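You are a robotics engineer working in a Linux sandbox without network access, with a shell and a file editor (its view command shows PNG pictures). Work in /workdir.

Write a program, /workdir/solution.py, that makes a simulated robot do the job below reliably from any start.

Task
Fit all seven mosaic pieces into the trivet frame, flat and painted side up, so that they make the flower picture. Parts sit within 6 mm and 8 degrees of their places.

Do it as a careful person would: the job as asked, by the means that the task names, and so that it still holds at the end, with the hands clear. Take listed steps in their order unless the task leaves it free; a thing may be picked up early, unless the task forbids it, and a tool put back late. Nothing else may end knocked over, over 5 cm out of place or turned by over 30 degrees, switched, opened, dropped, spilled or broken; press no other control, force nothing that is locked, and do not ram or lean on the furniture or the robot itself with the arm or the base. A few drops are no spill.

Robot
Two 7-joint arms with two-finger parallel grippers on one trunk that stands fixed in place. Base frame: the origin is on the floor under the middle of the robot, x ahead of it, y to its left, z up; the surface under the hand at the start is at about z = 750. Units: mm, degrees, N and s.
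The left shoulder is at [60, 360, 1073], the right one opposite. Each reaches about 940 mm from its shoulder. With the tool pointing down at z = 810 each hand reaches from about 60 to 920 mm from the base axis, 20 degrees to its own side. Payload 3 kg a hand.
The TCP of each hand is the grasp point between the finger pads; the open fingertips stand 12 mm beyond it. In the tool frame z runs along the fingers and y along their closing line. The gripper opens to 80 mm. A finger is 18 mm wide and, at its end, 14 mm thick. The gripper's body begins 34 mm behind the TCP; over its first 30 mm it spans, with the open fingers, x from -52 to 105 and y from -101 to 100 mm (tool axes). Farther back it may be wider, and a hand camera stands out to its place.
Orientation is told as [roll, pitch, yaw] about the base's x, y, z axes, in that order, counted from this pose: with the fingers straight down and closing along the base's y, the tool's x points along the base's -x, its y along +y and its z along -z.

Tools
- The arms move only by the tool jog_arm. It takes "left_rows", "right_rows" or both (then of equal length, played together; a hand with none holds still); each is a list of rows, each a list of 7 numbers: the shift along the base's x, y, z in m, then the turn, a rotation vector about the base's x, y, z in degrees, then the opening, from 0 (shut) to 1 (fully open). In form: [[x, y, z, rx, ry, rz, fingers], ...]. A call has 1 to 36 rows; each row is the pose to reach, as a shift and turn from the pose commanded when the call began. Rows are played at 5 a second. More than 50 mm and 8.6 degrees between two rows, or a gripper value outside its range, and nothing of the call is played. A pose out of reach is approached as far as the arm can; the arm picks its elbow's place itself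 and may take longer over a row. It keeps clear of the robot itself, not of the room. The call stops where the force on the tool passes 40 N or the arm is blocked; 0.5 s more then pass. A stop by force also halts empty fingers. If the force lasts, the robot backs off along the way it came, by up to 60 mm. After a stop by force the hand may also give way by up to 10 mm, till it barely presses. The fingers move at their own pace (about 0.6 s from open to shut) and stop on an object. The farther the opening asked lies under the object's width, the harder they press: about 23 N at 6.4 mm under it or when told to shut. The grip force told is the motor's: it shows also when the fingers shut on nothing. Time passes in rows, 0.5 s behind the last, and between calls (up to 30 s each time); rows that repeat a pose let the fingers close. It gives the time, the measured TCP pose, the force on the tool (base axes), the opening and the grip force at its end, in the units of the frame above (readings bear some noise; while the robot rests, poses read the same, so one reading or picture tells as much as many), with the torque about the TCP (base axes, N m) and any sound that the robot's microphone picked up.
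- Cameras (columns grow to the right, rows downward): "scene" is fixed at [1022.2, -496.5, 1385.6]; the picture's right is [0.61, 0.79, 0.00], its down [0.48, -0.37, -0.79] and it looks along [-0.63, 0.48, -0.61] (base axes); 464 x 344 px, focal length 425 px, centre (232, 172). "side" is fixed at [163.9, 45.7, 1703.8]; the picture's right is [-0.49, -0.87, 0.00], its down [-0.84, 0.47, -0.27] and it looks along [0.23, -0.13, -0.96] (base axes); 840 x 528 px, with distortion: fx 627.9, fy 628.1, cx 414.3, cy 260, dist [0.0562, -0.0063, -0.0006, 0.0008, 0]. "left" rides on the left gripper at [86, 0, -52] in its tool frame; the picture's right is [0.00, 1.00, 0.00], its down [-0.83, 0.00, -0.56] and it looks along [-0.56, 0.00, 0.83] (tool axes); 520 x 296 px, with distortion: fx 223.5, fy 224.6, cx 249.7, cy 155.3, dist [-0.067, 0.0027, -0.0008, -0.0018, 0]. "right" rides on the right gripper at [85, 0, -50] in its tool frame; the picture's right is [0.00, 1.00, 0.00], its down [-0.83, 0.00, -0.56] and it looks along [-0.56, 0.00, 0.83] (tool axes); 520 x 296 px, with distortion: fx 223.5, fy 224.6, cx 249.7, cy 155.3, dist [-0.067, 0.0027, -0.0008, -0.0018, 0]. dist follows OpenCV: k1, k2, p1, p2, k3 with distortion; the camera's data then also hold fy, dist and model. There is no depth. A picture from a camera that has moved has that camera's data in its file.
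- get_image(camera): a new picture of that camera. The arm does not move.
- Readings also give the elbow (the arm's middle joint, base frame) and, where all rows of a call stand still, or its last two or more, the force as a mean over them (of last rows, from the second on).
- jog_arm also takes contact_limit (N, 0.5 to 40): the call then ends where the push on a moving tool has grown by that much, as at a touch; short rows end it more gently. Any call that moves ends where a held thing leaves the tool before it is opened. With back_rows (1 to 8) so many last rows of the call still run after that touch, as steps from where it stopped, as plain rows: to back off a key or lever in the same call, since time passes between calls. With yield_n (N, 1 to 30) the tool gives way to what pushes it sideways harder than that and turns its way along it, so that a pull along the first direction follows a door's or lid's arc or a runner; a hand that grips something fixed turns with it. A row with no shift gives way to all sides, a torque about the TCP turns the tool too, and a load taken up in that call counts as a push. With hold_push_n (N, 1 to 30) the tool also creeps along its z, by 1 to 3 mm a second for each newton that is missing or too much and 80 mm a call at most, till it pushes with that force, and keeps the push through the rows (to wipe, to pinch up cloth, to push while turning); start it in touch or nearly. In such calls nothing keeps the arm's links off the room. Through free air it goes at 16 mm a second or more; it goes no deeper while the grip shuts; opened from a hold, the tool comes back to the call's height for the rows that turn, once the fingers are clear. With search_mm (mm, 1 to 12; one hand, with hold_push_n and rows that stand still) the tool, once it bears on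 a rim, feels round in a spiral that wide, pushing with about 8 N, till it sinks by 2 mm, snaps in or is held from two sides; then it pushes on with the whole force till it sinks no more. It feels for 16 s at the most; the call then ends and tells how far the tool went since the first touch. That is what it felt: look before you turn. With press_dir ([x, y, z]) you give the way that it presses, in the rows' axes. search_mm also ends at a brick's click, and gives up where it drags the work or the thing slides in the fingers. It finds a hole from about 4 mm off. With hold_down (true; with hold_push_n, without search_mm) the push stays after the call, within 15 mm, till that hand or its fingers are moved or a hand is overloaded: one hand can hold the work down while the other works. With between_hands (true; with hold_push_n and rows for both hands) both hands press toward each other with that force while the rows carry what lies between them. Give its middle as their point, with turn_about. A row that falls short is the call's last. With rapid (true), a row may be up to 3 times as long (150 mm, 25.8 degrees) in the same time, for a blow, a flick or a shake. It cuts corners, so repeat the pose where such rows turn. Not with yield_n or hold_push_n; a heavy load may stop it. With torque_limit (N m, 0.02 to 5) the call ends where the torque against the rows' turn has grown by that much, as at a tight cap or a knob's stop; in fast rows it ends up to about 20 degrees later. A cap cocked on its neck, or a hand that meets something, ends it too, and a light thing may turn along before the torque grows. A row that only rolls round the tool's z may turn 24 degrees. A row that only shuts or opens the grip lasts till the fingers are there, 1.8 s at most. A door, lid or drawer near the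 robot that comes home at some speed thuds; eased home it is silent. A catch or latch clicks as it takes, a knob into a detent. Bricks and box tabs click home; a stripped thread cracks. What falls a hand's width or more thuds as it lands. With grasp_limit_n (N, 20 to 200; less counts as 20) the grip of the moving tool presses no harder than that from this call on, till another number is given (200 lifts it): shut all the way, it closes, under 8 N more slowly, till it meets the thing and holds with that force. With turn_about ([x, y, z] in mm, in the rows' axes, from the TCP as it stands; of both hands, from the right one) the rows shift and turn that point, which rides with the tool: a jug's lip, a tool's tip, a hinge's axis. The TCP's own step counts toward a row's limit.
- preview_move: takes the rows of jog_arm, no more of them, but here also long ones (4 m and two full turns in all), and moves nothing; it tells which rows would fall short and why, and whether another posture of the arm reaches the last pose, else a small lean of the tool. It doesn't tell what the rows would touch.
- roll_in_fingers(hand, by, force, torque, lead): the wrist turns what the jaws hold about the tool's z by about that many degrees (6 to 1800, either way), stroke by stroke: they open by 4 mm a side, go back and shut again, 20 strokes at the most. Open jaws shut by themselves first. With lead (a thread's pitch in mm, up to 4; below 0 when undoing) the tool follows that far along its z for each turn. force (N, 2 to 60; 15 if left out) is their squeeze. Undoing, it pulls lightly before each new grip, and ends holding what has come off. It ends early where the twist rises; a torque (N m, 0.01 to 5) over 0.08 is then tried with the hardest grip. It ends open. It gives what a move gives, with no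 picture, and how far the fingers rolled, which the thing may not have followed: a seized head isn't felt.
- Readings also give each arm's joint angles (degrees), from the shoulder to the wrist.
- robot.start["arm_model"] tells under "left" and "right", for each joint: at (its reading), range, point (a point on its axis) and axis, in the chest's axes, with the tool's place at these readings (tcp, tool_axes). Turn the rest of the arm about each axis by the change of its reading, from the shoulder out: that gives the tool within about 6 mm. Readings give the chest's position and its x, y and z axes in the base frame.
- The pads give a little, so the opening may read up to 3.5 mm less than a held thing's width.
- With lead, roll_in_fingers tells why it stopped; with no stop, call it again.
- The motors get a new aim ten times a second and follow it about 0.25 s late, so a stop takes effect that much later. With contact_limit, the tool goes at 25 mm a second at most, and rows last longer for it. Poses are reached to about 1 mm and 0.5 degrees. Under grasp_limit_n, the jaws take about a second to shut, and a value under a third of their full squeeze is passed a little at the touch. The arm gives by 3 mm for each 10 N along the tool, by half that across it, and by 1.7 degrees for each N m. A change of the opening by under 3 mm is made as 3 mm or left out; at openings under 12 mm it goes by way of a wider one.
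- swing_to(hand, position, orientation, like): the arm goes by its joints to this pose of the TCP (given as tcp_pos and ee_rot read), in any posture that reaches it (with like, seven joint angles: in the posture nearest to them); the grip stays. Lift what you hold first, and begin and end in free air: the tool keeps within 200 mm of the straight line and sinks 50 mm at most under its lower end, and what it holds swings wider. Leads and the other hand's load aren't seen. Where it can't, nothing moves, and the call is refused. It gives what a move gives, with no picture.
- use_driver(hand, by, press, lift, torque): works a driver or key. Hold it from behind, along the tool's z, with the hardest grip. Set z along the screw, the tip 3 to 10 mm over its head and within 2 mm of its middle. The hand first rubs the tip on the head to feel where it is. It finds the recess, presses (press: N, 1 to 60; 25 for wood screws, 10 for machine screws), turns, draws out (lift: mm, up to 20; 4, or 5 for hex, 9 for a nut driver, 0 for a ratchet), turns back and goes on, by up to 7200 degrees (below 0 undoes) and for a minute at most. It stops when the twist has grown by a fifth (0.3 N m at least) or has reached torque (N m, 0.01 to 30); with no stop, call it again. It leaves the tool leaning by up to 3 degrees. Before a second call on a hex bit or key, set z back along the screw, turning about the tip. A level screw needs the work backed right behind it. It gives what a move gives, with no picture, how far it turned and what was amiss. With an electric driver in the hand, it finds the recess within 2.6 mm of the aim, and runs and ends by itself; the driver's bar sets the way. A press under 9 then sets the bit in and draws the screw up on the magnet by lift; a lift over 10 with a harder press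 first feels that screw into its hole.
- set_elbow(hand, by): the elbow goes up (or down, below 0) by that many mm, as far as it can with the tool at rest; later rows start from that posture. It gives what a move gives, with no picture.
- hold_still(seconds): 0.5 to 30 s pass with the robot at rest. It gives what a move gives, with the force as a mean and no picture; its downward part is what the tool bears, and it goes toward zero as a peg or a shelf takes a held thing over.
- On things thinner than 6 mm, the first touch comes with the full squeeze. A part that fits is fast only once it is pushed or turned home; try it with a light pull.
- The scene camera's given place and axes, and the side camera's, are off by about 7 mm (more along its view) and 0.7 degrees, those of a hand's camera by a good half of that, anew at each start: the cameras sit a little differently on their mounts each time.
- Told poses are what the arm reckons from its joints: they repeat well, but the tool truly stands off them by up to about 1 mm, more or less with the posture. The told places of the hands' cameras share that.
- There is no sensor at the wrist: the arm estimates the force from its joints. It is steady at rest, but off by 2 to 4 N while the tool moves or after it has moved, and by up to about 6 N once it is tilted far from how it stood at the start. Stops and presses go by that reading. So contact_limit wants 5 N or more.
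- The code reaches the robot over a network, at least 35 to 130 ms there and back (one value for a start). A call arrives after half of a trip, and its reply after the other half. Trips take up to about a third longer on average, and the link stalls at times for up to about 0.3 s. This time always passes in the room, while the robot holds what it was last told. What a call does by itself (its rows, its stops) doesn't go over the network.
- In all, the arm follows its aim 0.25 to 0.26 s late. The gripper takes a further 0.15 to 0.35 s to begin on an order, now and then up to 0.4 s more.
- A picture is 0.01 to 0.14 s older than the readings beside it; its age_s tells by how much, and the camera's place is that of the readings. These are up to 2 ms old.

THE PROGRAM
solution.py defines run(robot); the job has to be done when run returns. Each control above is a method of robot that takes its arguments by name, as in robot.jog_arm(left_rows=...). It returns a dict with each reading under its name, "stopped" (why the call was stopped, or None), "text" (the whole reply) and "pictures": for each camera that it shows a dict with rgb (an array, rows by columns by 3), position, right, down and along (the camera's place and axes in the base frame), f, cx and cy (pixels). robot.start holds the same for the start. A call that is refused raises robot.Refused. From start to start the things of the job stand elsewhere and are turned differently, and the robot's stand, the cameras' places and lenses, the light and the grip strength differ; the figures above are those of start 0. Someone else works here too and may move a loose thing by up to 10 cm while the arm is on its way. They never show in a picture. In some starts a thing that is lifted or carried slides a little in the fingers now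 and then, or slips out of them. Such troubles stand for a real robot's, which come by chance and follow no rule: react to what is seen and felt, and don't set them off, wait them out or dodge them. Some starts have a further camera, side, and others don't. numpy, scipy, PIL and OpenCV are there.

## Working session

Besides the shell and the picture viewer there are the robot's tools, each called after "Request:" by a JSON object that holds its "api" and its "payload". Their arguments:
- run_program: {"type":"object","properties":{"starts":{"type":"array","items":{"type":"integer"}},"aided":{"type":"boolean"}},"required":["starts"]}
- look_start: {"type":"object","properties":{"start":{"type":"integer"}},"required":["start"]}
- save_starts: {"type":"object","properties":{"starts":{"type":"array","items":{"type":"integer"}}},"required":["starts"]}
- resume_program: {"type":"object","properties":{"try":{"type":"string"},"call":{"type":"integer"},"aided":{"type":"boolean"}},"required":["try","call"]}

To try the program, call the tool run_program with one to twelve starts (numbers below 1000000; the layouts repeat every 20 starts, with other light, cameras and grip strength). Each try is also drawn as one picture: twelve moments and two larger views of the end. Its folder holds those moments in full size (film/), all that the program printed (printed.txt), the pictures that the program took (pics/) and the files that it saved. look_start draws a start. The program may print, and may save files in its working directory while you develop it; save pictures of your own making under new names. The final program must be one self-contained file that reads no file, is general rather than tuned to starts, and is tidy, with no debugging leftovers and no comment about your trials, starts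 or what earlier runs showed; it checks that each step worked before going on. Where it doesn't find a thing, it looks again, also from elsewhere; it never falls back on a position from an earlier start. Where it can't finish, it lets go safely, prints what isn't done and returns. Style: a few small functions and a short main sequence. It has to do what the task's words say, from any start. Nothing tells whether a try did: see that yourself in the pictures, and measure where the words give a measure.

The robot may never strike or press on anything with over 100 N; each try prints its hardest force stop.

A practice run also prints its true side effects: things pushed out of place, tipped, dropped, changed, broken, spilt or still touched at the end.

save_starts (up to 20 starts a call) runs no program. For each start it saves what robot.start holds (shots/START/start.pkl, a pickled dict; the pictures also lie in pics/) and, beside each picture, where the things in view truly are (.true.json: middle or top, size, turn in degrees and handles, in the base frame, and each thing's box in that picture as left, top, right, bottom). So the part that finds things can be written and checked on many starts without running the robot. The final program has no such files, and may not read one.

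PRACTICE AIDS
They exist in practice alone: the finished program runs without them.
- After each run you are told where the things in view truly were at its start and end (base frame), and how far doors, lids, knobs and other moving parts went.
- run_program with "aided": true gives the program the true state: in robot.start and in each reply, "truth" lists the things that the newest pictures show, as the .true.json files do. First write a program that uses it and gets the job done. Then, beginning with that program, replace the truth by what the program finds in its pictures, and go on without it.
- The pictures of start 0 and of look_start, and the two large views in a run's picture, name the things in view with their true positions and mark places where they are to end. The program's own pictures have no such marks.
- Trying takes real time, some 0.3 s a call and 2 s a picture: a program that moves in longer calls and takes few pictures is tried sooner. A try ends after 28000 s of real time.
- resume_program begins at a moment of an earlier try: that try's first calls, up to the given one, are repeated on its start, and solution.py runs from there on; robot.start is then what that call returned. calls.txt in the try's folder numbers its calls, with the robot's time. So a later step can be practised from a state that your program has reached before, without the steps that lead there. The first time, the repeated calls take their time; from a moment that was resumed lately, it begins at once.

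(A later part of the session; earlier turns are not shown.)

Request:
{"api": "run_program", "payload": {"starts": [7,9,15,1], "aided": true}}

```text
start 7: the program ran to its end; ended at 365 s after 189 calls; force stops 0; side effects: none; picture: runs/010_start7/film.png
truly, at the start (base frame, mm): trivet frame middle [779.0, 43.0, 756.0], turned -97.0 degrees; mosaic piece middle [640.0, 43.0, 756.0], turned -173.0 degrees; mosaic piece middle [757.0, -123.0, 756.0], turned -157.0 degrees; mosaic piece middle [816.0, 299.0, 756.0], turned -32.0 degrees; mosaic piece middle [826.0, 203.0, 756.0], turned -130.0 degrees; mosaic piece middle [705.0, 270.0, 756.0], turned -98.0 degrees; mosaic piece middle [831.0, -236.0, 756.0], turned -26.0 degrees; mosaic piece middle [725.0, -220.0, 756.0], turned -41.0 degrees; new tea light middle [930.0, 160.0, 761.0], turned -90.0 degrees; new tea light middle [942.0, 215.0, 761.0], turned -90.0 degrees
truly, at the end (base frame, mm): trivet frame middle [741.0, 67.0, 756.0], turned -97.0 degrees; mosaic piece middle [737.0, 64.0, 764.0], turned -97.0 degrees; mosaic piece middle [783.0, 103.0, 764.0], turned -97.0 degrees; mosaic piece middle [784.0, 49.0, 764.0], turned -97.0 degrees; mosaic piece middle [763.0, 20.0, 764.0], turned -97.0 degrees; mosaic piece middle [699.0, 33.0, 764.0], turned -97.0 degrees; mosaic piece middle [699.0, 94.0, 764.0], turned -97.0 degrees; mosaic piece middle [719.0, 113.0, 764.0], turned -97.0 degrees
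truly, parts that move: lighter trigger slides from 0 (shut) to 8 (open) mm: -0 at the start, -0 to -0 on the way, -0 at the end; pink booklet cover turns from 0 (shut) to 178 (open) degrees: -0 at the start, -0 to -0 on the way, -0 at the end
 ]
    [183] ease [-0.  -0.  -0.3  0.1  0.1  0. ] F [0.9, -0.5, 1.5] w 53.5
    pic44 trivet frame  0.99/0.97 n1893 [-0.1 -0.3 -0.   0.  -0.   0. ] (741.0,66.7,762.0 yaw -97.0 tilt 0.0)
    pic44 flower centre 0.95/0.95 n294 [-0.6 -0.5 -0.1 -0.1  0.2 -0. ] (738.6,64.5,770.3 yaw -97.0 tilt 0.2)
    LAID two d[-0.6 -0.1  0.2] three[ 0.5 -0.2 -0. ] side [ 0.6 -0.  -0.3] leave[-0.5 -0.3  0.1] top p[ 0.8  0.7 -0.1] stem[-0.8 -0.7  0.1] flowe[ 0.3 -0.5 -0. ]
    pic45 trivet frame  0.98/0.97 n2233 [ 0.1  0.2 -0.7 -0.   0.  -0. ] (741.1,66.8,761.3 yaw -97.0 tilt 0.0)
    pic45 two dots      1.00/1.00 n341 [ 0.  -0.  -0.   0.1  0.1  0. ] (784.2,105.1,769.3 yaw -96.8 tilt 0.1)
    LAID three[ 0.5 -0.2 -0.1] side [ 0.6 -0.1 -0.3] leave[-0.4 -0.3  0. ] top p[ 0.7  0.7 -0.2] stem[-0.8 -0.7  0. ] flowe[ 0.2 -0.3  0.1] two d[-0.7 -0.1  0.2]
    pic45 three dots    1.00/0.99 n348 [-0.  0.  0.  0.  0.  0.] (696.7,29.8,769.4 yaw -97.1 tilt 0.0)
    LAID side [ 0.6 -0.1 -0.3] leave[-0.4 -0.3  0. ] top p[ 0.7  0.7 -0.2] stem[-0.8 -0.7  0. ] flowe[ 0.2 -0.3  0.1] two d[-0.7 -0.1  0.2] three[ 0.5 -0.2 -0.1]
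    pic45 side petals   1.00/0.99 n346 [ 0. -0. -0.  0.  0. -0.] (760.8,15.1,769.3 yaw -97.4 tilt 0.1)
    LAID leave[-0.4 -0.3  0. ] top p[ 0.7  0.7 -0.2] stem[-0.8 -0.7  0. ] flowe[ 0.2 -0.3  0.1] two d[-0.7 -0.1  0.2] three[ 0.5 -0.2 -0.1] side [ 0.6 -0.1 -0.4]
    pic45 leaves        0.98/0.96 n290 [ 0.   0.  -0.1  0.   0.   0. ] (725.9,117.7,769.2 yaw -97.0 tilt 0.1)
    LAID top p[ 0.7  0.7 -0.2] stem[-0.8 -0.7  0. ] flowe[ 0.2 -0.3  0.1] two d[-0.7 -0.1  0.2] three[ 0.5 -0.2 -0.1] side [ 0.6 -0.1 -0.4] leave[-0.4 -0.3  0. ]
    pic45 top petals    0.98/0.96 n301 [-0.2  0.   0.3  0.  -0.   0. ] (787.8,51.8,769.6 yaw -97.1 tilt 0.0)
    LAID stem[-0.8 -0.7  0. ] flowe[ 0.2 -0.3  0.1] two d[-0.7 -0.1  0.2] three[ 0.5 -0.2 -0.1] side [ 0.6 -0.1 -0.4] leave[-0.4 -0.3  0. ] top p[ 0.7  0.5 -0.1]
    pic45 stem          0.99/0.98 n319 [-0. -0. -0.  0. -0.  0.] (693.6,89.3,769.3 yaw -97.0 tilt 0.0)
    LAID flowe[ 0.2 -0.3  0.1] two d[-0.7 -0.1  0.2] three[ 0.5 -0.2 -0.1] side [ 0.6 -0.1 -0.4] leave[-0.4 -0.3  0. ] top p[ 0.7  0.5 -0.1] stem[-0.8 -0.7  0. ]
    pic45 flower centre 0.95/0.95 n292 [-0.1 -0.   0.2 -0.  -0.  -0. ] (738.8,64.8,769.5 yaw -96.9 tilt 0.1)
    LAID two d[-0.7 -0.1  0.2] three[ 0.5 -0.2 -0.1] side [ 0.6 -0.1 -0.4] leave[-0.4 -0.3  0. ] top p[ 0.7  0.5 -0.1] stem[-0.8 -0.7  0. ] flowe[ 0.2 -0.4  0.1]
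The mosaic is complete.
real 494 cpu 57 pictures 46

start 9: the program ran to its end; ended at 301 s after 159 calls; force stops 0; side effects: none; picture: runs/010_start9/film.png
truly, at the start (base frame, mm): trivet frame middle [819.0, -85.0, 756.0], turned 106.0 degrees; mosaic piece middle [670.0, -340.0, 756.0], turned 113.0 degrees; mosaic piece middle [666.0, -215.0, 756.0], turned 0.0 degrees; mosaic piece middle [684.0, 186.0, 756.0], turned -7.0 degrees; mosaic piece middle [617.0, 92.0, 756.0], turned 168.0 degrees; mosaic piece middle [693.0, 79.0, 756.0], turned 171.0 degrees; mosaic piece middle [775.0, -309.0, 756.0], turned 89.0 degrees; mosaic piece middle [646.0, -94.0, 756.0], turned -140.0 degrees
truly, at the end (base frame, mm): trivet frame middle [775.0, -97.0, 756.0], turned 105.0 degrees; mosaic piece middle [773.0, -100.0, 764.0], turned -76.0 degrees; mosaic piece middle [800.0, -48.0, 764.0], turned -75.0 degrees; mosaic piece middle [820.0, -96.0, 764.0], turned -75.0 degrees; mosaic piece middle [813.0, -131.0, 764.0], turned -75.0 degrees; mosaic piece middle [749.0, -144.0, 764.0], turned -74.0 degrees; mosaic piece middle [727.0, -87.0, 764.0], turned -75.0 degrees; mosaic piece middle [737.0, -62.0, 764.0], turned -74.0 degrees
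truly, parts that move: pink booklet cover turns from 0 (shut) to 178 (open) degrees: -0 at the start, -0 to -0 on the way, -0 at the end
0.3 -0.   0.3  0.2] F [-0.7, -0.5, -2.9] w 56.4
    pic38 trivet frame  0.98/0.96 n1898 [ 0.4  0.1 -0.1  0.2 -0.3 -0. ] (774.6,-96.1,761.9 yaw -74.7 tilt 0.4)
    pic38 flower centre 0.94/0.93 n291 [ 0.   0.2 -0.1  0.  -0.1 -0.9] (773.1,-98.5,769.8 yaw -75.6 tilt 0.4)
    LAID two d[-0.5 -0.2  0.1] three[ 0.9 -0.2  0.7] side [-0.1  0.6 -0.1] leave[-0.1 -0.8  0.4] top p[-0.5 -0.8  0.1] stem[ 0.  -0.2 -0.1] flowe[-0.2 -0.3 -0.8]
    pic39 trivet frame  0.98/0.97 n2239 [ 0.4 -0.2 -0.1 -0.2 -0.2  0. ] (775.0,-96.3,761.9 yaw -74.7 tilt 0.3)
    pic39 two dots      1.00/1.00 n341 [ 0.1  0.  -0.1  0.1 -0.1 -0. ] (800.3,-44.6,769.7 yaw -74.5 tilt 0.4)
    LAID three[ 0.9 -0.3  0.6] side [-0.   0.5 -0.2] leave[-0.1 -1.   0.6] top p[-0.5 -0.8  0.2] stem[-0.  -0.1 -0.1] flowe[-0.2 -0.3 -0.9] two d[-0.6 -0.1  0.1]
    pic39 three dots    1.00/0.99 n348 [-0.1  0.1  0.2 -0.1  0.1 -0. ] (747.8,-147.8,770.2 yaw -74.1 tilt 0.3)
    LAID side [-0.   0.5 -0.2] leave[-0.1 -1.   0.6] top p[-0.5 -0.8  0.2] stem[-0.  -0.1 -0.1] flowe[-0.2 -0.3 -0.9] two d[-0.6 -0.1  0.1] three[ 0.8 -0.3  0.6]
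    pic39 side petals   1.00/1.00 n352 [ 0.1 -0.  -0.1 -0.1  0.  -0. ] (813.3,-135.9,770.1 yaw -74.9 tilt 0.3)
    LAID leave[-0.1 -1.   0.6] top p[-0.5 -0.8  0.2] stem[-0.  -0.1 -0.1] flowe[-0.2 -0.3 -0.9] two d[-0.6 -0.1  0.1] three[ 0.8 -0.3  0.6] side [ 0.   0.6 -0.3]
    pic39 leaves        0.98/0.96 n290 [ 0.1  0.1 -0.2  0.   0.1  0. ] (741.0,-55.4,769.5 yaw -74.1 tilt 0.2)
    LAID top p[-0.5 -0.8  0.2] stem[-0.  -0.1 -0.1] flowe[-0.2 -0.3 -0.9] two d[-0.6 -0.1  0.1] three[ 0.8 -0.3  0.6] side [ 0.   0.6 -0.3] leave[-0.2 -0.9  0.6]
    pic39 top petals    0.96/0.90 n293 [ 0.3  0.  -0.3  0.  -0.  -0. ] (822.5,-91.6,769.8 yaw -74.5 tilt 0.3)
    LAID stem[-0.  -0.1 -0.1] flowe[-0.2 -0.3 -0.9] two d[-0.6 -0.1  0.1] three[ 0.8 -0.3  0.6] side [ 0.   0.6 -0.3] leave[-0.2 -0.9  0.6] top p[-0.4 -0.5  0.2]
    pic39 stem          0.99/0.98 n320 [ 0.  -0.  -0.  -0.   0.1  0. ] (723.2,-94.1,769.7 yaw -74.8 tilt 0.3)
    LAID flowe[-0.2 -0.3 -0.9] two d[-0.6 -0.1  0.1] three[ 0.8 -0.3  0.6] side [ 0.   0.6 -0.3] leave[-0.2 -0.9  0.6] top p[-0.4 -0.5  0.2] stem[-0.  -0.1 -0.1]
    pic39 flower centre 0.94/0.95 n291 [ 0.  -0.   0.  -0.   0.1  0. ] (773.5,-98.7,769.9 yaw -75.5 tilt 0.2)
    LAID two d[-0.6 -0.1  0.1] three[ 0.8 -0.3  0.6] side [ 0.   0.6 -0.3] leave[-0.2 -0.9  0.6] top p[-0.4 -0.5  0.2] stem[-0.  -0.1 -0.1] flowe[-0.2 -0.3 -0.9]
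The mosaic is complete.
real 438 cpu 59 pictures 40

start 15: the program ran to its end; ended at 407 s after 220 calls; force stops 0; side effects: none; picture: runs/010_start15/film.png
truly, at the start (base frame, mm): trivet frame middle [794.0, 76.0, 756.0], turned -89.0 degrees; mosaic piece middle [712.0, -172.0, 756.0], turned -171.0 degrees; mosaic piece middle [701.0, -65.0, 756.0], turned 58.0 degrees; mosaic piece middle [652.0, 120.0, 756.0], turned -129.0 degrees; mosaic piece middle [763.0, 234.0, 756.0], turned 172.0 degrees; mosaic piece middle [648.0, 216.0, 756.0], turned -78.0 degrees; mosaic piece middle [771.0, -288.0, 756.0], turned -39.0 degrees; mosaic piece middle [818.0, -69.0, 756.0], turned -120.0 degrees
truly, at the end (base frame, mm): trivet frame middle [751.0, 87.0, 756.0], turned -90.0 degrees; mosaic piece middle [747.0, 84.0, 764.0], turned -91.0 degrees; mosaic piece middle [789.0, 127.0, 764.0], turned -89.0 degrees; mosaic piece middle [794.0, 75.0, 764.0], turned -91.0 degrees; mosaic piece middle [779.0, 44.0, 764.0], turned -90.0 degrees; mosaic piece middle [714.0, 48.0, 764.0], turned -90.0 degrees; mosaic piece middle [706.0, 108.0, 764.0], turned -89.0 degrees; mosaic piece middle [724.0, 130.0, 764.0], turned -89.0 degrees
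truly, parts that move: pink booklet cover turns from 0 (shut) to 178 (open) degrees: -0 at the start, -0 to -0 on the way, -0 at the end; lighter trigger slides from 0 (shut) to 8 (open) mm: -0 at the start, -0 to -0 on the way, -0 at the end
 -1.]
    [213] ease [-0.3  0.  -0.1 -0.1 -0.1  0.2] F [-0.1, -0.5, -1.3] w 53.6
    pic52 trivet frame  0.98/0.94 n1912 [-0.1  0.1  0.2 -0.2  0.3 -0. ] (750.8,86.9,762.2 yaw -89.7 tilt 0.4)
    pic52 flower centre 0.92/0.85 n282 [-1.1  0.2  0.3  1.  -0.6 -1.4] (748.0,84.9,770.6 yaw -91.0 tilt 0.8)
    LAID two d[0.7 0.5 0.3] three[ 0.1 -0.4 -0.1] side [ 0.6 -0.2 -0.3] leave[-0.2  0.   0.1] top p[ 0.6 -1.6 -1.1] stem[-0.  -0.2  0. ] flowe[-0.1 -1.1 -1.4]
    pic53 trivet frame  0.97/0.95 n2208 [ 0.4  0.1 -0.3  0.3 -0.3  0. ] (751.2,86.9,761.7 yaw -89.6 tilt 0.4)
    pic53 two dots      1.00/1.00 n341 [ 0.2  0.1 -0.2  0.  -0.  -0. ] (789.9,129.2,769.8 yaw -89.3 tilt 0.4)
    LAID three[ 0.1 -0.4 -0.2] side [ 0.6 -0.2 -0.5] leave[-0.3 -0.   0.1] top p[ 0.6 -1.5 -1.2] stem[ 0.  -0.1  0. ] flowe[-0.  -1.3 -1.2] two d[0.5 0.7 0.3]
    pic53 three dots    1.00/0.99 n348 [ 0.  -0.  -0.1  0.   0.  -0. ] (711.7,44.8,769.2 yaw -89.8 tilt 0.4)
    LAID side [ 0.6 -0.2 -0.5] leave[-0.3 -0.   0.1] top p[ 0.6 -1.5 -1.2] stem[ 0.  -0.1  0. ] flowe[-0.  -1.3 -1.2] two d[0.5 0.7 0.3] three[ 0.1 -0.4 -0.2]
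    pic53 side petals   0.99/0.96 n347 [ 0.1 -0.  -0.1 -0.1  0.1 -0. ] (777.3,38.1,769.5 yaw -90.1 tilt 0.3)
    LAID leave[-0.3 -0.   0.1] top p[ 0.6 -1.5 -1.2] stem[ 0.  -0.1  0. ] flowe[-0.  -1.3 -1.2] two d[0.5 0.7 0.3] three[ 0.1 -0.4 -0.2] side [ 0.6 -0.1 -0.5]
    pic53 leaves        0.98/0.97 n291 [ 0.1  0.1 -0.2 -0.   0.   0. ] (729.9,135.3,769.6 yaw -89.5 tilt 0.4)
    LAID top p[ 0.6 -1.5 -1.2] stem[ 0.  -0.1  0. ] flowe[-0.  -1.3 -1.2] two d[0.5 0.7 0.3] three[ 0.1 -0.4 -0.2] side [ 0.6 -0.1 -0.5] leave[-0.3  0.   0.1]
    pic53 top petals    0.95/0.89 n292 [ 0.2  0.  -0.2  0.  -0.1  0. ] (797.6,78.0,769.6 yaw -90.8 tilt 0.5)
    LAID stem[ 0.  -0.1  0. ] flowe[-0.  -1.3 -1.2] two d[0.5 0.7 0.3] three[ 0.1 -0.4 -0.2] side [ 0.6 -0.1 -0.5] leave[-0.3  0.   0.1] top p[ 0.6 -1.3 -1.2]
    pic53 stem          0.96/0.92 n311 [ 0.   0.1 -0.3  0.   0.1  0. ] (701.8,102.3,769.2 yaw -89.6 tilt 0.4)
    LAID flowe[-0.  -1.3 -1.2] two d[0.5 0.7 0.3] three[ 0.1 -0.4 -0.2] side [ 0.6 -0.1 -0.5] leave[-0.3  0.   0.1] top p[ 0.6 -1.3 -1.2] stem[-0.  -0.1  0. ]
    pic53 flower centre 0.96/0.94 n295 [ 0.2  0.  -0.4 -0.   0.1 -0. ] (748.4,84.8,769.3 yaw -90.8 tilt 0.3)
    LAID two d[0.5 0.7 0.3] three[ 0.1 -0.4 -0.2] side [ 0.6 -0.1 -0.5] leave[-0.3  0.   0.1] top p[ 0.6 -1.3 -1.2] stem[-0.  -0.1  0. ] flowe[-0.  -1.1 -1.2]
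The mosaic is complete.
real 567 cpu 61 pictures 54

start 1: the program ran to its end; ended at 335 s after 171 calls; force stops 0; side effects: none; picture: runs/010_start1/film.png
truly, at the start (base frame, mm): trivet frame middle [727.0, 6.0, 756.0], turned -154.0 degrees; mosaic piece middle [588.0, -301.0, 756.0], turned -24.0 degrees; mosaic piece middle [574.0, 138.0, 756.0], turned 98.0 degrees; mosaic piece middle [783.0, 275.0, 756.0], turned -25.0 degrees; mosaic piece middle [595.0, 214.0, 756.0], turned -76.0 degrees; mosaic piece middle [582.0, 304.0, 756.0], turned 0.0 degrees; mosaic piece middle [616.0, -196.0, 756.0], turned 140.0 degrees; mosaic piece middle [685.0, -302.0, 756.0], turned 85.0 degrees; new tea light middle [892.0, 215.0, 761.0], turned -90.0 degrees; new tea light middle [880.0, 160.0, 761.0], turned -90.0 degrees
truly, at the end (base frame, mm): trivet frame middle [727.0, 6.0, 756.0], turned -154.0 degrees; mosaic piece middle [726.0, 2.0, 764.0], turned -64.0 degrees; mosaic piece middle [743.0, 58.0, 764.0], turned -64.0 degrees; mosaic piece middle [773.0, 14.0, 764.0], turned -64.0 degrees; mosaic piece middle [771.0, -22.0, 764.0], turned -65.0 degrees; mosaic piece middle [710.0, -46.0, 764.0], turned -64.0 degrees; mosaic piece middle [677.0, 6.0, 764.0], turned -64.0 degrees; mosaic piece middle [683.0, 33.0, 764.0], turned -64.0 degrees
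truly, parts that move: pink booklet cover turns from 0 (shut) to 178 (open) degrees: -0 at the start, -0 to -0 on the way, -0 at the end
   entry [-0. -0.  0. -0.  0.  0.]
    [164] ease [ 0.2  0.  -0.  -0.1 -0.1 -0.1] F [0.2, 0.4, 0.2] w 53.6
    pic39 trivet frame  0.97/0.98 n1871 [-0.1 -0.1  0.2  0.  -0.   0. ] (725.9,5.3,762.2 yaw -64.0 tilt 0.0)
    pic39 flower centre 0.95/0.95 n293 [-0.1 -0.3  0.1 -0.4  0.1  0.1] (725.3,2.5,770.5 yaw -63.9 tilt 0.3)
    LAID two d[-0.1  0.8 -0.1] three[ 0.5 -0.6 -0. ] side [ 0.7  0.4 -0.4] leave[-0.7 -0.6 -0.1] top p[0.8 0.6 0.3] stem[ 0.3 -0.3 -0.1] flowe[ 0.2 -0.1  0.1]
    pic40 trivet frame  0.98/0.96 n2222 [ 0.7  0.3 -0.3 -0.2 -0.1  0.1] (726.6,5.6,761.7 yaw -63.9 tilt 0.2)
    pic40 two dots      1.00/1.00 n341 [-0.2 -0.1  0.3  0.1 -0.1  0. ] (742.6,61.0,769.9 yaw -63.8 tilt 0.3)
    LAID three[ 0.5 -0.7 -0. ] side [ 0.7  0.2 -0.4] leave[-0.6 -0.6 -0.1] top p[0.7 0.6 0.4] stem[ 0.2 -0.3 -0.2] flowe[0.1 0.1 0.2] two d[-0.1  0.5  0.1]
    pic40 three dots    1.00/0.99 n348 [-0.1  0.1  0.3 -0.   0.  -0. ] (709.1,-49.8,770.0 yaw -63.9 tilt 0.2)
    LAID side [ 0.7  0.2 -0.4] leave[-0.6 -0.6 -0.1] top p[0.7 0.6 0.4] stem[ 0.2 -0.3 -0.2] flowe[0.1 0.1 0.2] two d[-0.1  0.5  0.1] three[ 0.4 -0.7 -0. ]
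    pic40 side petals   1.00/0.99 n351 [-0.1  0.   0.1 -0.1 -0.1  0. ] (771.6,-26.8,769.9 yaw -64.2 tilt 0.3)
    LAID leave[-0.6 -0.6 -0.1] top p[0.7 0.6 0.4] stem[ 0.2 -0.3 -0.2] flowe[0.1 0.1 0.2] two d[-0.1  0.5  0.1] three[ 0.4 -0.7 -0. ] side [ 0.6  0.1 -0.4]
    pic40 leaves        0.99/0.98 n293 [-0.  -0.1  0.3  0.1 -0.1 -0. ] (685.7,39.9,769.8 yaw -63.9 tilt 0.2)
    LAID top p[0.7 0.6 0.4] stem[ 0.2 -0.3 -0.2] flowe[0.1 0.1 0.2] two d[-0.1  0.5  0.1] three[ 0.4 -0.7 -0. ] side [ 0.6  0.1 -0.4] leave[-0.6 -0.6 -0.1]
    pic40 top petals    0.96/0.90 n293 [-0.2 -0.   0.2  0.  -0.1  0. ] (773.8,18.6,770.0 yaw -63.5 tilt 0.2)
    LAID stem[ 0.2 -0.3 -0.2] flowe[0.1 0.1 0.2] two d[-0.1  0.5  0.1] three[ 0.4 -0.7 -0. ] side [ 0.6  0.1 -0.4] leave[-0.6 -0.6 -0.1] top p[0.7 0.4 0.4]
    pic40 stem          0.98/0.95 n316 [-0.   0.   0.1  0.   0.  -0. ] (675.3,-2.2,769.7 yaw -64.1 tilt 0.2)
    LAID flowe[0.1 0.1 0.2] two d[-0.1  0.5  0.1] three[ 0.4 -0.7 -0. ] side [ 0.6  0.1 -0.4] leave[-0.6 -0.6 -0.1] top p[0.7 0.4 0.4] stem[ 0.2 -0.3 -0.2]
    pic40 flower centre 0.94/0.93 n290 [-0.1  0.   0.2 -0.   0.  -0. ] (726.1,2.9,769.8 yaw -63.7 tilt 0.2)
    LAID two d[-0.1  0.5  0.1] three[ 0.4 -0.7 -0. ] side [ 0.6  0.1 -0.4] leave[-0.6 -0.6 -0.1] top p[0.7 0.4 0.4] stem[ 0.2 -0.3 -0.2] flowe[0.1 0.  0.2]
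The mosaic is complete.
real 467 cpu 59 pictures 41
```

```bash
cd /workdir && wc -l main.py && cat debug.txt && ls runs | tail -20 && sed -n 1,330p main.py
```

```text
981 main.py


# ======== debug
import pickle, time
np.set_printoptions(suppress=True, precision=1, linewidth=200)
LOG = []; CALLS = [0]
def _wrap(fn, before=None, after=None):
    def w(*a, **k):
        if before: before(*a, **k)
        r = fn(*a, **k)
        if after: after(r, *a, **k)
        return r
    return w
def _p(pose): return f"({pose[0,3]:.1f},{pose[1,3]:.1f},{pose[2,3]:.1f} yaw {yaw_of(pose):.1f} tilt {tilt_of(pose):.1f})"
def _look(r, h):
    CALLS[0] += 1; LOG.append(dict(hand=h.name, pic=Picture(r.lens, r.pose.copy(), r.fingers), tool=h.pose(), spots=[])); LOG[-1]['pic'].rgb = None
Hand.look = _wrap(Hand.look, None, _look)
def _play(r, h, poses, **k):
    CALLS[0] += 1
    if h.reading['stopped'] or not r: print(f"    [{CALLS[0]}] stop:", str(h.reading['stopped'])[:110], step_between(poses[-1], h.pose()), h.reading[h.name + '_contact_force'], 'w', h.width())
Hand.play = _wrap(Hand.play, None, _play)
Hand.ease = _wrap(Hand.ease, None, lambda r, h, t: print(f"    [{CALLS[0]}] ease", step_between(t, h.pose()), 'F', h.reading[h.name + '_contact_force'], 'w', h.width()))
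_spot = Bench.spot
def _spot2(b, pic, name, guess, *a):
    rec = dict(name=name, guess=guess, poses=dict(b.poses), laid=dict(b.laid), seen=None); LOG[-1]['spots'].append(rec)
    r = rec['seen'] = _spot(b, pic, name, guess, *a)
    print(f"    pic{len(LOG)-1} {name:13} {r.score:.2f}/{r.outline:.2f} n{len(r.points)}", step_between(guess, r.pose), _p(r.pose))
    return r
Bench.spot = _spot2
def _grasp(b, name, plan):
    g = PARTS[name].grips
    print(f"[{CALLS[0]}] t={max(h.reading['clock'] for h in b.hands)} GRASP {name} {b.hands[plan.arm].name} cost {plan.cost:.1f} w {g.widths[plan.grip]:.1f} grip", _p(g.poses[plan.grip]), 'to', 'place' if plan.target is None else _p(plan.target))
grasp = _wrap(grasp, _grasp, lambda h, *a: print('    width', h.width(), h.reading[h.name + '_gripper_force'], 'yaw', round(yaw_of(h.aim))))
entry = _wrap(entry, None, lambda r, b, n: print('    entry', step_between(PIECES[n].home, inv(b.poses[FRAME]) @ r)))
survey = _wrap(survey, None, lambda r, b: print(f'[{CALLS[0]}] SURVEY', *[f"\n    {n} {_p(p)}" for n, p in b.poses.items()], list(b.laid)))
calibrate = _wrap(calibrate, None, lambda r, b, h: print('CALIB', h.name, round(h.height_error, 2), step_between(np.eye(4), h.mount).round(2).tolist()))
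Bench.check_seat = _wrap(Bench.check_seat, None, lambda r, b, *a: print('    LAID', *[f"{n[:5]}{step_between(PIECES[n].home, s)[[0, 1, 5]]}" for n, s in b.laid.items()]))
_run = run
def run(robot):
    t = time.time()
    try: _run(robot)
    finally:
        pickle.dump([{**d, 'pic': vars(d['pic']), 'spots': [{**s, 'seen': s['seen'] and tuple(s['seen'])} for s in d['spots']]} for d in LOG], open('log.pkl', 'wb'))
        print('real', round(time.time() - t), 'cpu', round(time.process_time()), 'pictures', len(LOG))
002_start1
003_start0
004_start9
005_start16
005_start4
006_start29
007_start29
007_start41
007_start55
007_start62
007_start77
007_start80
008_start0
009_start0
010_start1
010_start15
010_start7
010_start9
"""Fits the seven mosaic pieces into the trivet frame.

Lengths are in mm and angles in degrees. A pose is a 4x4 matrix. That of a piece lies in the
middle of its painted face, that of the frame in the middle of its rim, and that of a hand at
its TCP, with z pointing back along the fingers and y along their closing line.
"""
from collections import namedtuple
from itertools import islice, product

import cv2
import numpy as np
from numpy.linalg import inv, norm
from scipy import fft
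from scipy.optimize import least_squares
from scipy.spatial import ConvexHull
from scipy.spatial.transform import Rotation

TABLE = 750.0                   # height of the table; each hand checks it by touch
THICK = 12.0                    # of the pieces and of the frame
RECESS = 4.0                    # the frame's floor below its rim
INNER, OUTER = 66.5, 79.0       # half widths of the frame
TOP = TABLE + THICK
TIP = 12.5                      # fingertips beyond the TCP
PLAY = 4.0                      # between an opened finger and what it is to hold
DEEP, SHALLOW = 6.0, 4.5        # how far the fingertips reach down the sides of a piece
REACH = 712.0                   # from a shoulder to its wrist, with a little in hand
FRAME = "trivet frame"

# Outlines in the finished picture, in the order of laying: each piece leaves room for the
# fingers that bring the next, and only the centre has to be let go above its place.
OUTLINES = {
    "two dots": [(-65.5, 13.0), (-30.1, 9.2), (-15.1, 27.1), (-24.0, 65.5), (-65.5, 65.5)],
    "three dots": [(12.5, -33.2), (18.4, -65.5), (65.5, -65.5), (65.5, -12.4), (36.9, -8.9)],
    "side petals": [(21.3, 22.2), (37.3, -7.0), (65.5, -10.4), (65.5, 65.5), (47.8, 65.5)],
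    "leaves": [(-65.5, -65.5), (-62.1, -65.5), (-21.6, -22.6), (-30.3, 7.4), (-65.5, 11.0)],
    "top petals": [(-13.2, 27.5), (19.5, 23.4), (45.5, 65.5), (-21.9, 65.5)],
    "stem": [(16.5, -65.5), (10.7, -33.9), (-19.8, -23.6), (-59.4, -65.5)],
    "flower centre": [(-28.8, 8.0), (-19.4, -21.4), (11.5, -31.4), (35.1, -7.5), (19.5, 21.5), (-13.5, 25.2)],
}
WHITE, BLUE, PALE, GREEN = (220, 222, 215), (35, 68, 165), (135, 178, 228), (52, 122, 68)
YELLOW, ORANGE, OCHRE, BROWN = (208, 162, 15), (190, 82, 35), (120, 115, 90), (105, 80, 60)
SQUARE = np.array([(-1.0, -1), (1, -1), (1, 1), (-1, 1)])

# How far a fit may take a pose from where it was expected: x, y, z, then turns about them.
SLIDING = (3, 3, 0.02, 0.02, 0.02, 5)
FLAT = (20, 20, 0.3, 0.15, 0.15, 20)
FREE = (20, 20, 10, 8, 8, 20)
# Rounds of looks over the left half of the table, as x, y and yaw; the right half mirrors them.
OUTLOOKS = [[(520, 200, 0), (740, 200, 0)], [(620, 20, -50), (620, 360, -50)],
            [(470, 60, -20), (790, 60, -20), (620, 300, -90)]]
CELLS = 256                     # along each side of a plan view

Edges = namedtuple("Edges", "points normals colours faces probes outline")
Grips = namedtuple("Grips", "poses widths costs")
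Part = namedtuple("Part", "outline home edges grips")
Sighting = namedtuple("Sighting", "pose score outline points pixels normals")
Plan = namedtuple("Plan", "cost arm grip target")


    """A step didn't work out and is to be planned anew."""


class Stuck(Exception):
    """The job can't be finished."""


# ---------------------------------------------------------------------------- geometry

def pose_at(x=0.0, y=0.0, z=0.0, yaw=0.0, pitch=0.0, roll=0.0):
    pose = np.eye(4)
    pose[:3, :3] = Rotation.from_euler("xyz", [roll, pitch, yaw], degrees=True).as_matrix()
    pose[:3, 3] = x, y, z
    return pose


def nudged(pose, step):
    """The pose shifted by step[:3] and turned about its origin by the vector step[3:]."""
    new = pose.copy()
    new[:3, 3] += step[:3]
    new[:3, :3] = Rotation.from_rotvec(step[3:], degrees=True).as_matrix() @ pose[:3, :3]
    return new


def step_between(old, new):
    turn = Rotation.from_matrix(new[:3, :3] @ old[:3, :3].T).as_rotvec(degrees=True)
    return np.r_[new[:3, 3] - old[:3, 3], turn]


def shifted(pose, x=0.0, y=0.0, z=0.0):
    new = pose.copy()
    new[:3, 3] += x, y, z
    return new


def yaw_of(pose):
    return np.degrees(np.arctan2(pose[..., 1, 0] - pose[..., 0, 1], pose[..., 0, 0] + pose[..., 1, 1]))


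def tilt_of(pose):
    return np.degrees(np.arccos(np.clip(pose[2, 2], -1, 1)))


def levelled(pose, z):
    return pose_at(pose[0, 3], pose[1, 3], z, yaw_of(pose))


def in_space(points, z=0.0):
    return np.column_stack([points, np.full(len(points), z)])


def apply(pose, points):
    return points @ pose[:3, :3].T + pose[:3, 3]


def sides(polygon):
    """Outward normals of a counter-clockwise polygon's sides, and their offsets."""
    run = np.roll(polygon, -1, axis=0) - polygon
    normals = run[:, ::-1] * (1, -1) / norm(run, axis=1, keepdims=True)
    return normals, (normals * polygon).sum(1)


def outside(polygon, points):
    """How far points lie outside a convex polygon; negative inside."""
    normals, offsets = sides(polygon)
    return (points[..., :2] @ normals.T - offsets).max(-1)


def gap(one, other):
    """The room between two convex polygons; negative where they overlap."""
    (normals, offsets), (other_normals, other_offsets) = sides(one), sides(other)
    return max((other @ normals.T - offsets).min(0).max(),
               (one @ other_normals.T - other_offsets).min(0).max())


def walk(polygon, spacing):
    """Evenly spaced points round a polygon, with the outward normal at each."""
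    ring = np.vstack([polygon, polygon[:1]])
    ends = np.r_[0, np.cumsum(norm(np.diff(ring, axis=0), axis=1))]
    way = np.arange(spacing / 2, ends[-1], spacing)
    points = np.column_stack([np.interp(way, ends, column) for column in ring.T])
    return points, sides(polygon)[0][np.searchsorted(ends, way) - 1]


def prism(pose, polygon, low, high):
    """The bounding planes of a solid, as rows that are negative inside it."""
    normals, offsets = sides(polygon)
    walls = np.column_stack([in_space(normals), -offsets])
    return np.vstack([walls, (0, 0, 1, -high), (0, 0, -1, low)]) @ inv(pose)


# ---------------------------------------------------------------------------- the mosaic

def stroke(base, tip, widths):
    """A brush stroke from base to tip, with these half widths along it."""
    run = np.subtract(tip, base)
    spine = base + np.linspace(0, 1, len(widths))[:, None] * run
    across = np.outer(widths, (run[1], -run[0])) / norm(run)
    return np.vstack([spine + across, (spine - across)[::-1]])


def leaf(base, tip, width):
    return stroke(base, tip, 0.01 + width * np.sin(np.pi * np.linspace(0, 1, 21) ** 1.29))


def polar(radius, angle):
    return radius * np.array([np.cos(np.radians(angle)), np.sin(np.radians(angle))]).T


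def disc(middle, radius):
    return middle + polar(radius, np.arange(0, 360, 10))


def painting():
    """The flower picture as polygons with their colours, from the lowest coat up."""
    heart = np.array([10.63, 14.64])
    stem = [(5.6, 4.4), (-2.7, -14.6), (-13.2, -29.1), (-30.5, -42.4), (-49.2, -49.2)]
    leaves = [((-7.7, -22.7), (-38.1, -17.3)), ((-7.7, -22.7), (15.6, -42.2)),
              ((-26.5, -39.9), (-39.6, -21.5)), ((-26.5, -39.9), (-4.6, -44.5))]
    petals = [(80, 6.8, 39.8, 9.25, BLUE), (80, 11.7, 32.1, 3.0, PALE), (102.5, 26.5, 41.2, 2.1, ORANGE)]
    dots = [(-43.9, 44.1), (-46.5, 26.7), (46.5, -26.6), (45.1, -42.6), (30.5, -46.6)]
    coats = [(SQUARE * 61.8, BLUE), (SQUARE * 59.1, WHITE)]
    coats += [(stroke(a, b, (1.1, 1.1)), GREEN) for a, b in zip(stem, stem[1:])]
    coats += [(leaf(a, b, 5.9), GREEN) for a, b in leaves]
    coats += [(leaf(heart + polar(base, angle + turn), heart + polar(tip, angle + turn), width), colour)
              for angle, base, tip, width, colour in petals for turn in range(0, 360, 45)]
    coats += [(disc(heart, 11.4), YELLOW), (disc(heart, 4.7), ORANGE)]
    return coats + [(disc(dot, 3.7), OCHRE) for dot in dots]


def colour_at(coats, points):
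    colours = np.tile(np.float32(WHITE), (len(points), 1))
    for polygon, colour in coats:
        colours[outside(polygon, points) < 0] = colour
    return colours


def piece_edges(outline, middle, coats):
    """Points on the outline and on the paint's borders, with the step in colour at each."""
    walks = [walk(polygon, 1.2) for polygon in [outline] + [coat[0] for coat in coats]]
    points, normals = (np.vstack(part) for part in zip(*walks))
    rim = np.arange(len(points)) < len(walks[0][0])
    inner, deeper, outer, farther = (colour_at(coats, points + k * normals) for k in (-0.3, -1.4, 0.3, 1.4))
    outer[rim] = farther[rim] = BROWN
    keep = (inner == deeper).all(1) & (outer == farther).all(1) & (norm(outer - inner, axis=1) > 60)
    keep &= np.where(rim, norm(points[:, None] - outline, axis=2).min(1) > 2, outside(outline, points) < -1.5)
    points, step = in_space(points[keep] - middle), (outer - inner)[keep]
    return Edges(points, in_space(normals[keep]), step / norm(step, axis=1, keepdims=True),
                 np.tile((0.0, 0, 1), (len(points), 1)), points + (0, 0, 0.5), rim[keep])


def frame_edges():
    """Where the light floor ends: at the foot of the far walls, at the lip of the near ones."""
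    points, normals = walk(SQUARE * INNER, 1.5)
    keep = np.abs(points).min(1) < INNER - 6
    points, normals = points[keep], in_space(normals[keep])
    probes = in_space(points, 0.5 - RECESS) - 6 * normals
    colours = np.full((2 * len(points), 3), -3 ** -0.5)
    return Edges(np.vstack([in_space(points, -RECESS), in_space(points)]), np.vstack([normals] * 2), colours,
                 np.vstack([-normals, normals]), np.vstack([probes] * 2), np.ones(len(colours), bool))


def grips_on(outline):
    """Ways to hold a piece: one pad flat on a side, the other on a corner or a near-parallel side."""
    points, normals = walk(outline, 0.25)
    for (normal, offset), centre in product(zip(*sides(outline)), range(-20, 21, 2)):
        along = np.array([normal[1], -normal[0]])
        slide, depth = points @ along - centre, offset - points @ normal
        flat = slide[(np.abs(slide) < 8.5) & (depth < 0.01)]
        if len(flat) * 0.25 < 12:
            continue
        far = np.argmax(np.where(np.abs(slide) < 8.5, depth, 0))
        slant = np.degrees(np.arccos(np.clip(-normals[far] @ normal, -1, 1))) * (abs(slide[far]) > 6.5)
        if depth[far] < 80 - 2 * PLAY and slant < 20 and flat.min() - 0.5 < slide[far] < flat.max() + 0.5:
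            pose = pose_at(*(centre * along + (offset - depth[far] / 2) * normal),
                           yaw=np.degrees(np.arctan2(along[1], along[0])))
            cost = slant / 3 + abs(centre) / 2 + abs(centre + slide[far]) / 4 + (68 - len(flat)) / 10
            for turn, pitch, down in product((0, 180), (0, 15, -15, 30), (DEEP, SHALLOW)):
                rise = TIP * np.cos(np.radians(pitch)) + 9 * np.sin(np.radians(abs(pitch))) - down
                yield (pose @ pose_at(z=rise, yaw=turn, pitch=pitch), depth[far],
                       cost + 1.5 * abs(pitch) + 3 * (DEEP - down))


def rail_grips():
    """Ways to hold the frame, with one finger on each side of a rail."""
    for rail, slide, turn in product(range(0, 360, 90), (0, -25, 25), (0, 180)):
        pose = pose_at(yaw=rail) @ pose_at(slide, (INNER + OUTER) / 2, TIP - RECESS + 0.8, turn)
        yield pose, OUTER - INNER, abs(slide) / 10


def stacked(grips):
    return Grips(*map(np.array, zip(*grips)))


def make_piece(corners):
    outline = np.array(corners)
    moments = cv2.moments(outline.astype(np.float32))
    middle = np.array([moments["m10"], moments["m01"]]) / moments["m00"]
    return Part(outline - middle, pose_at(*middle, THICK - RECESS), piece_edges(outline, middle, painting()),
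                stacked(grips_on(outline - middle)))


PIECES = {name: make_piece(corners) for name, corners in OUTLINES.items()}
PARTS = {FRAME: Part(SQUARE * OUTER, None, frame_edges(), stacked(rail_grips())), **PIECES}


def footprint(name, pose):
    return apply(pose, in_space(PARTS[name].outline))[:, :2]


def joined(parts):
    """The edges of several things, given with their poses, as those of one."""
    moved = [Edges(apply(pose, e.points), e.normals @ pose[:3, :3].T, e.colours,
                   e.faces @ pose[:3, :3].T, apply(pose, e.probes), e.outline) for e, pose in parts]
    return Edges(*map(np.concatenate, zip(*moved)))


# ---------------------------------------------------------------------------- seeing

class Picture:
    def __init__(self, data, pose, fingers):
        self.lens, self.pose, self.fingers = data, pose, fingers
        self.rgb = cv2.GaussianBlur(data["rgb"].astype(np.float32), (0, 0), 0.6)

    def project(self, points):
        local = (points - self.pose[:3, 3]) @ self.pose[:3, :3]
        x, y = np.clip(local[:, :2] / np.maximum(local[:, 2:], 1), -3, 3).T
        k1, k2, p1, p2, k3 = self.lens.get("dist", np.zeros(5))
        r = x * x + y * y
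        radial = 1 + r * (k1 + r * (k2 + r * k3))
        u = x * radial + 2 * p1 * x * y + p2 * (r + 2 * x * x)
        v = y * radial + 2 * p2 * x * y + p1 * (r + 2 * y * y)
        focal = self.lens["f"], self.lens.get("fy", self.lens["f"])
        return np.column_stack([u, v]) * focal + (self.lens["cx"], self.lens["cy"])

    def colours(self, pixels):
        return cv2.remap(self.rgb, pixels.astype(np.float32), None, cv2.INTER_LINEAR, None, cv2.BORDER_REPLICATE)

    def shows(self, points, solids=()):
        """Which points lie in the picture, with neither a finger nor a solid in front."""
        pixels = self.project(points)
        shown = ((pixels > 3) & (pixels < np.subtract(self.rgb.shape[1::-1], 4))).all(1)
        for planes in [*solids, *self.fingers]:
            here, there = points @ planes[:, :3].T + planes[:, 3], planes @ self.pose[:, 3]
            crossing = here / (here - there + 1e-9)
            enters = np.where(here >= there, crossing, 0).max(1).clip(0)
            shown &= enters >= np.where(here < there, crossing, 1).min(1).clip(None, 1)
        return shown

    def visible(self, edges, pose, solids):
        placed = joined([(edges, pose)])
        facing = ((self.pose[:3, 3] - placed.points) * placed.faces).sum(1) > 0
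        shown = facing & self.shows(placed.points, solids) & self.shows(placed.probes, solids)
        return Edges(*(column[shown] for column in edges))

    def match(self, edges, pose, reach):
        """For each edge point the pixel within reach where its step in colour is strongest."""
        def pixels_of(points):
            return self.project(apply(pose, points))
        pixels = pixels_of(edges.points)
        run = pixels_of(edges.points + 0.1 * np.cross((0, 0, 1), edges.normals)) - pixels
        normals = run[:, ::-1] * (1, -1) / (norm(run, axis=1, keepdims=True) + 1e-9)
        scale = 10 * ((pixels_of(edges.points + 0.1 * edges.normals) - pixels) * normals).sum(1)
        normals *= np.sign(scale)[:, None]
        span = np.maximum(reach * np.abs(scale), 1.5)
        shifts = np.arange(-np.ceil(span.max()) - 1, np.ceil(span.max()) + 1.1, 0.5)
        profile = self.colours(pixels[:, None] + shifts[:, None] * normals[:, None])
        slope = ((profile[:, 2:] - profile[:, :-2]) * edges.colours[:, None]).sum(2)
        before, here, after, shifts = slope[:, :-2], slope[:, 1:-1], slope[:, 2:], shifts[2:-2]
        peaks = np.where((here >= before) & (here > after) & (np.abs(shifts) <= span[:, None]), here, 0)
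```

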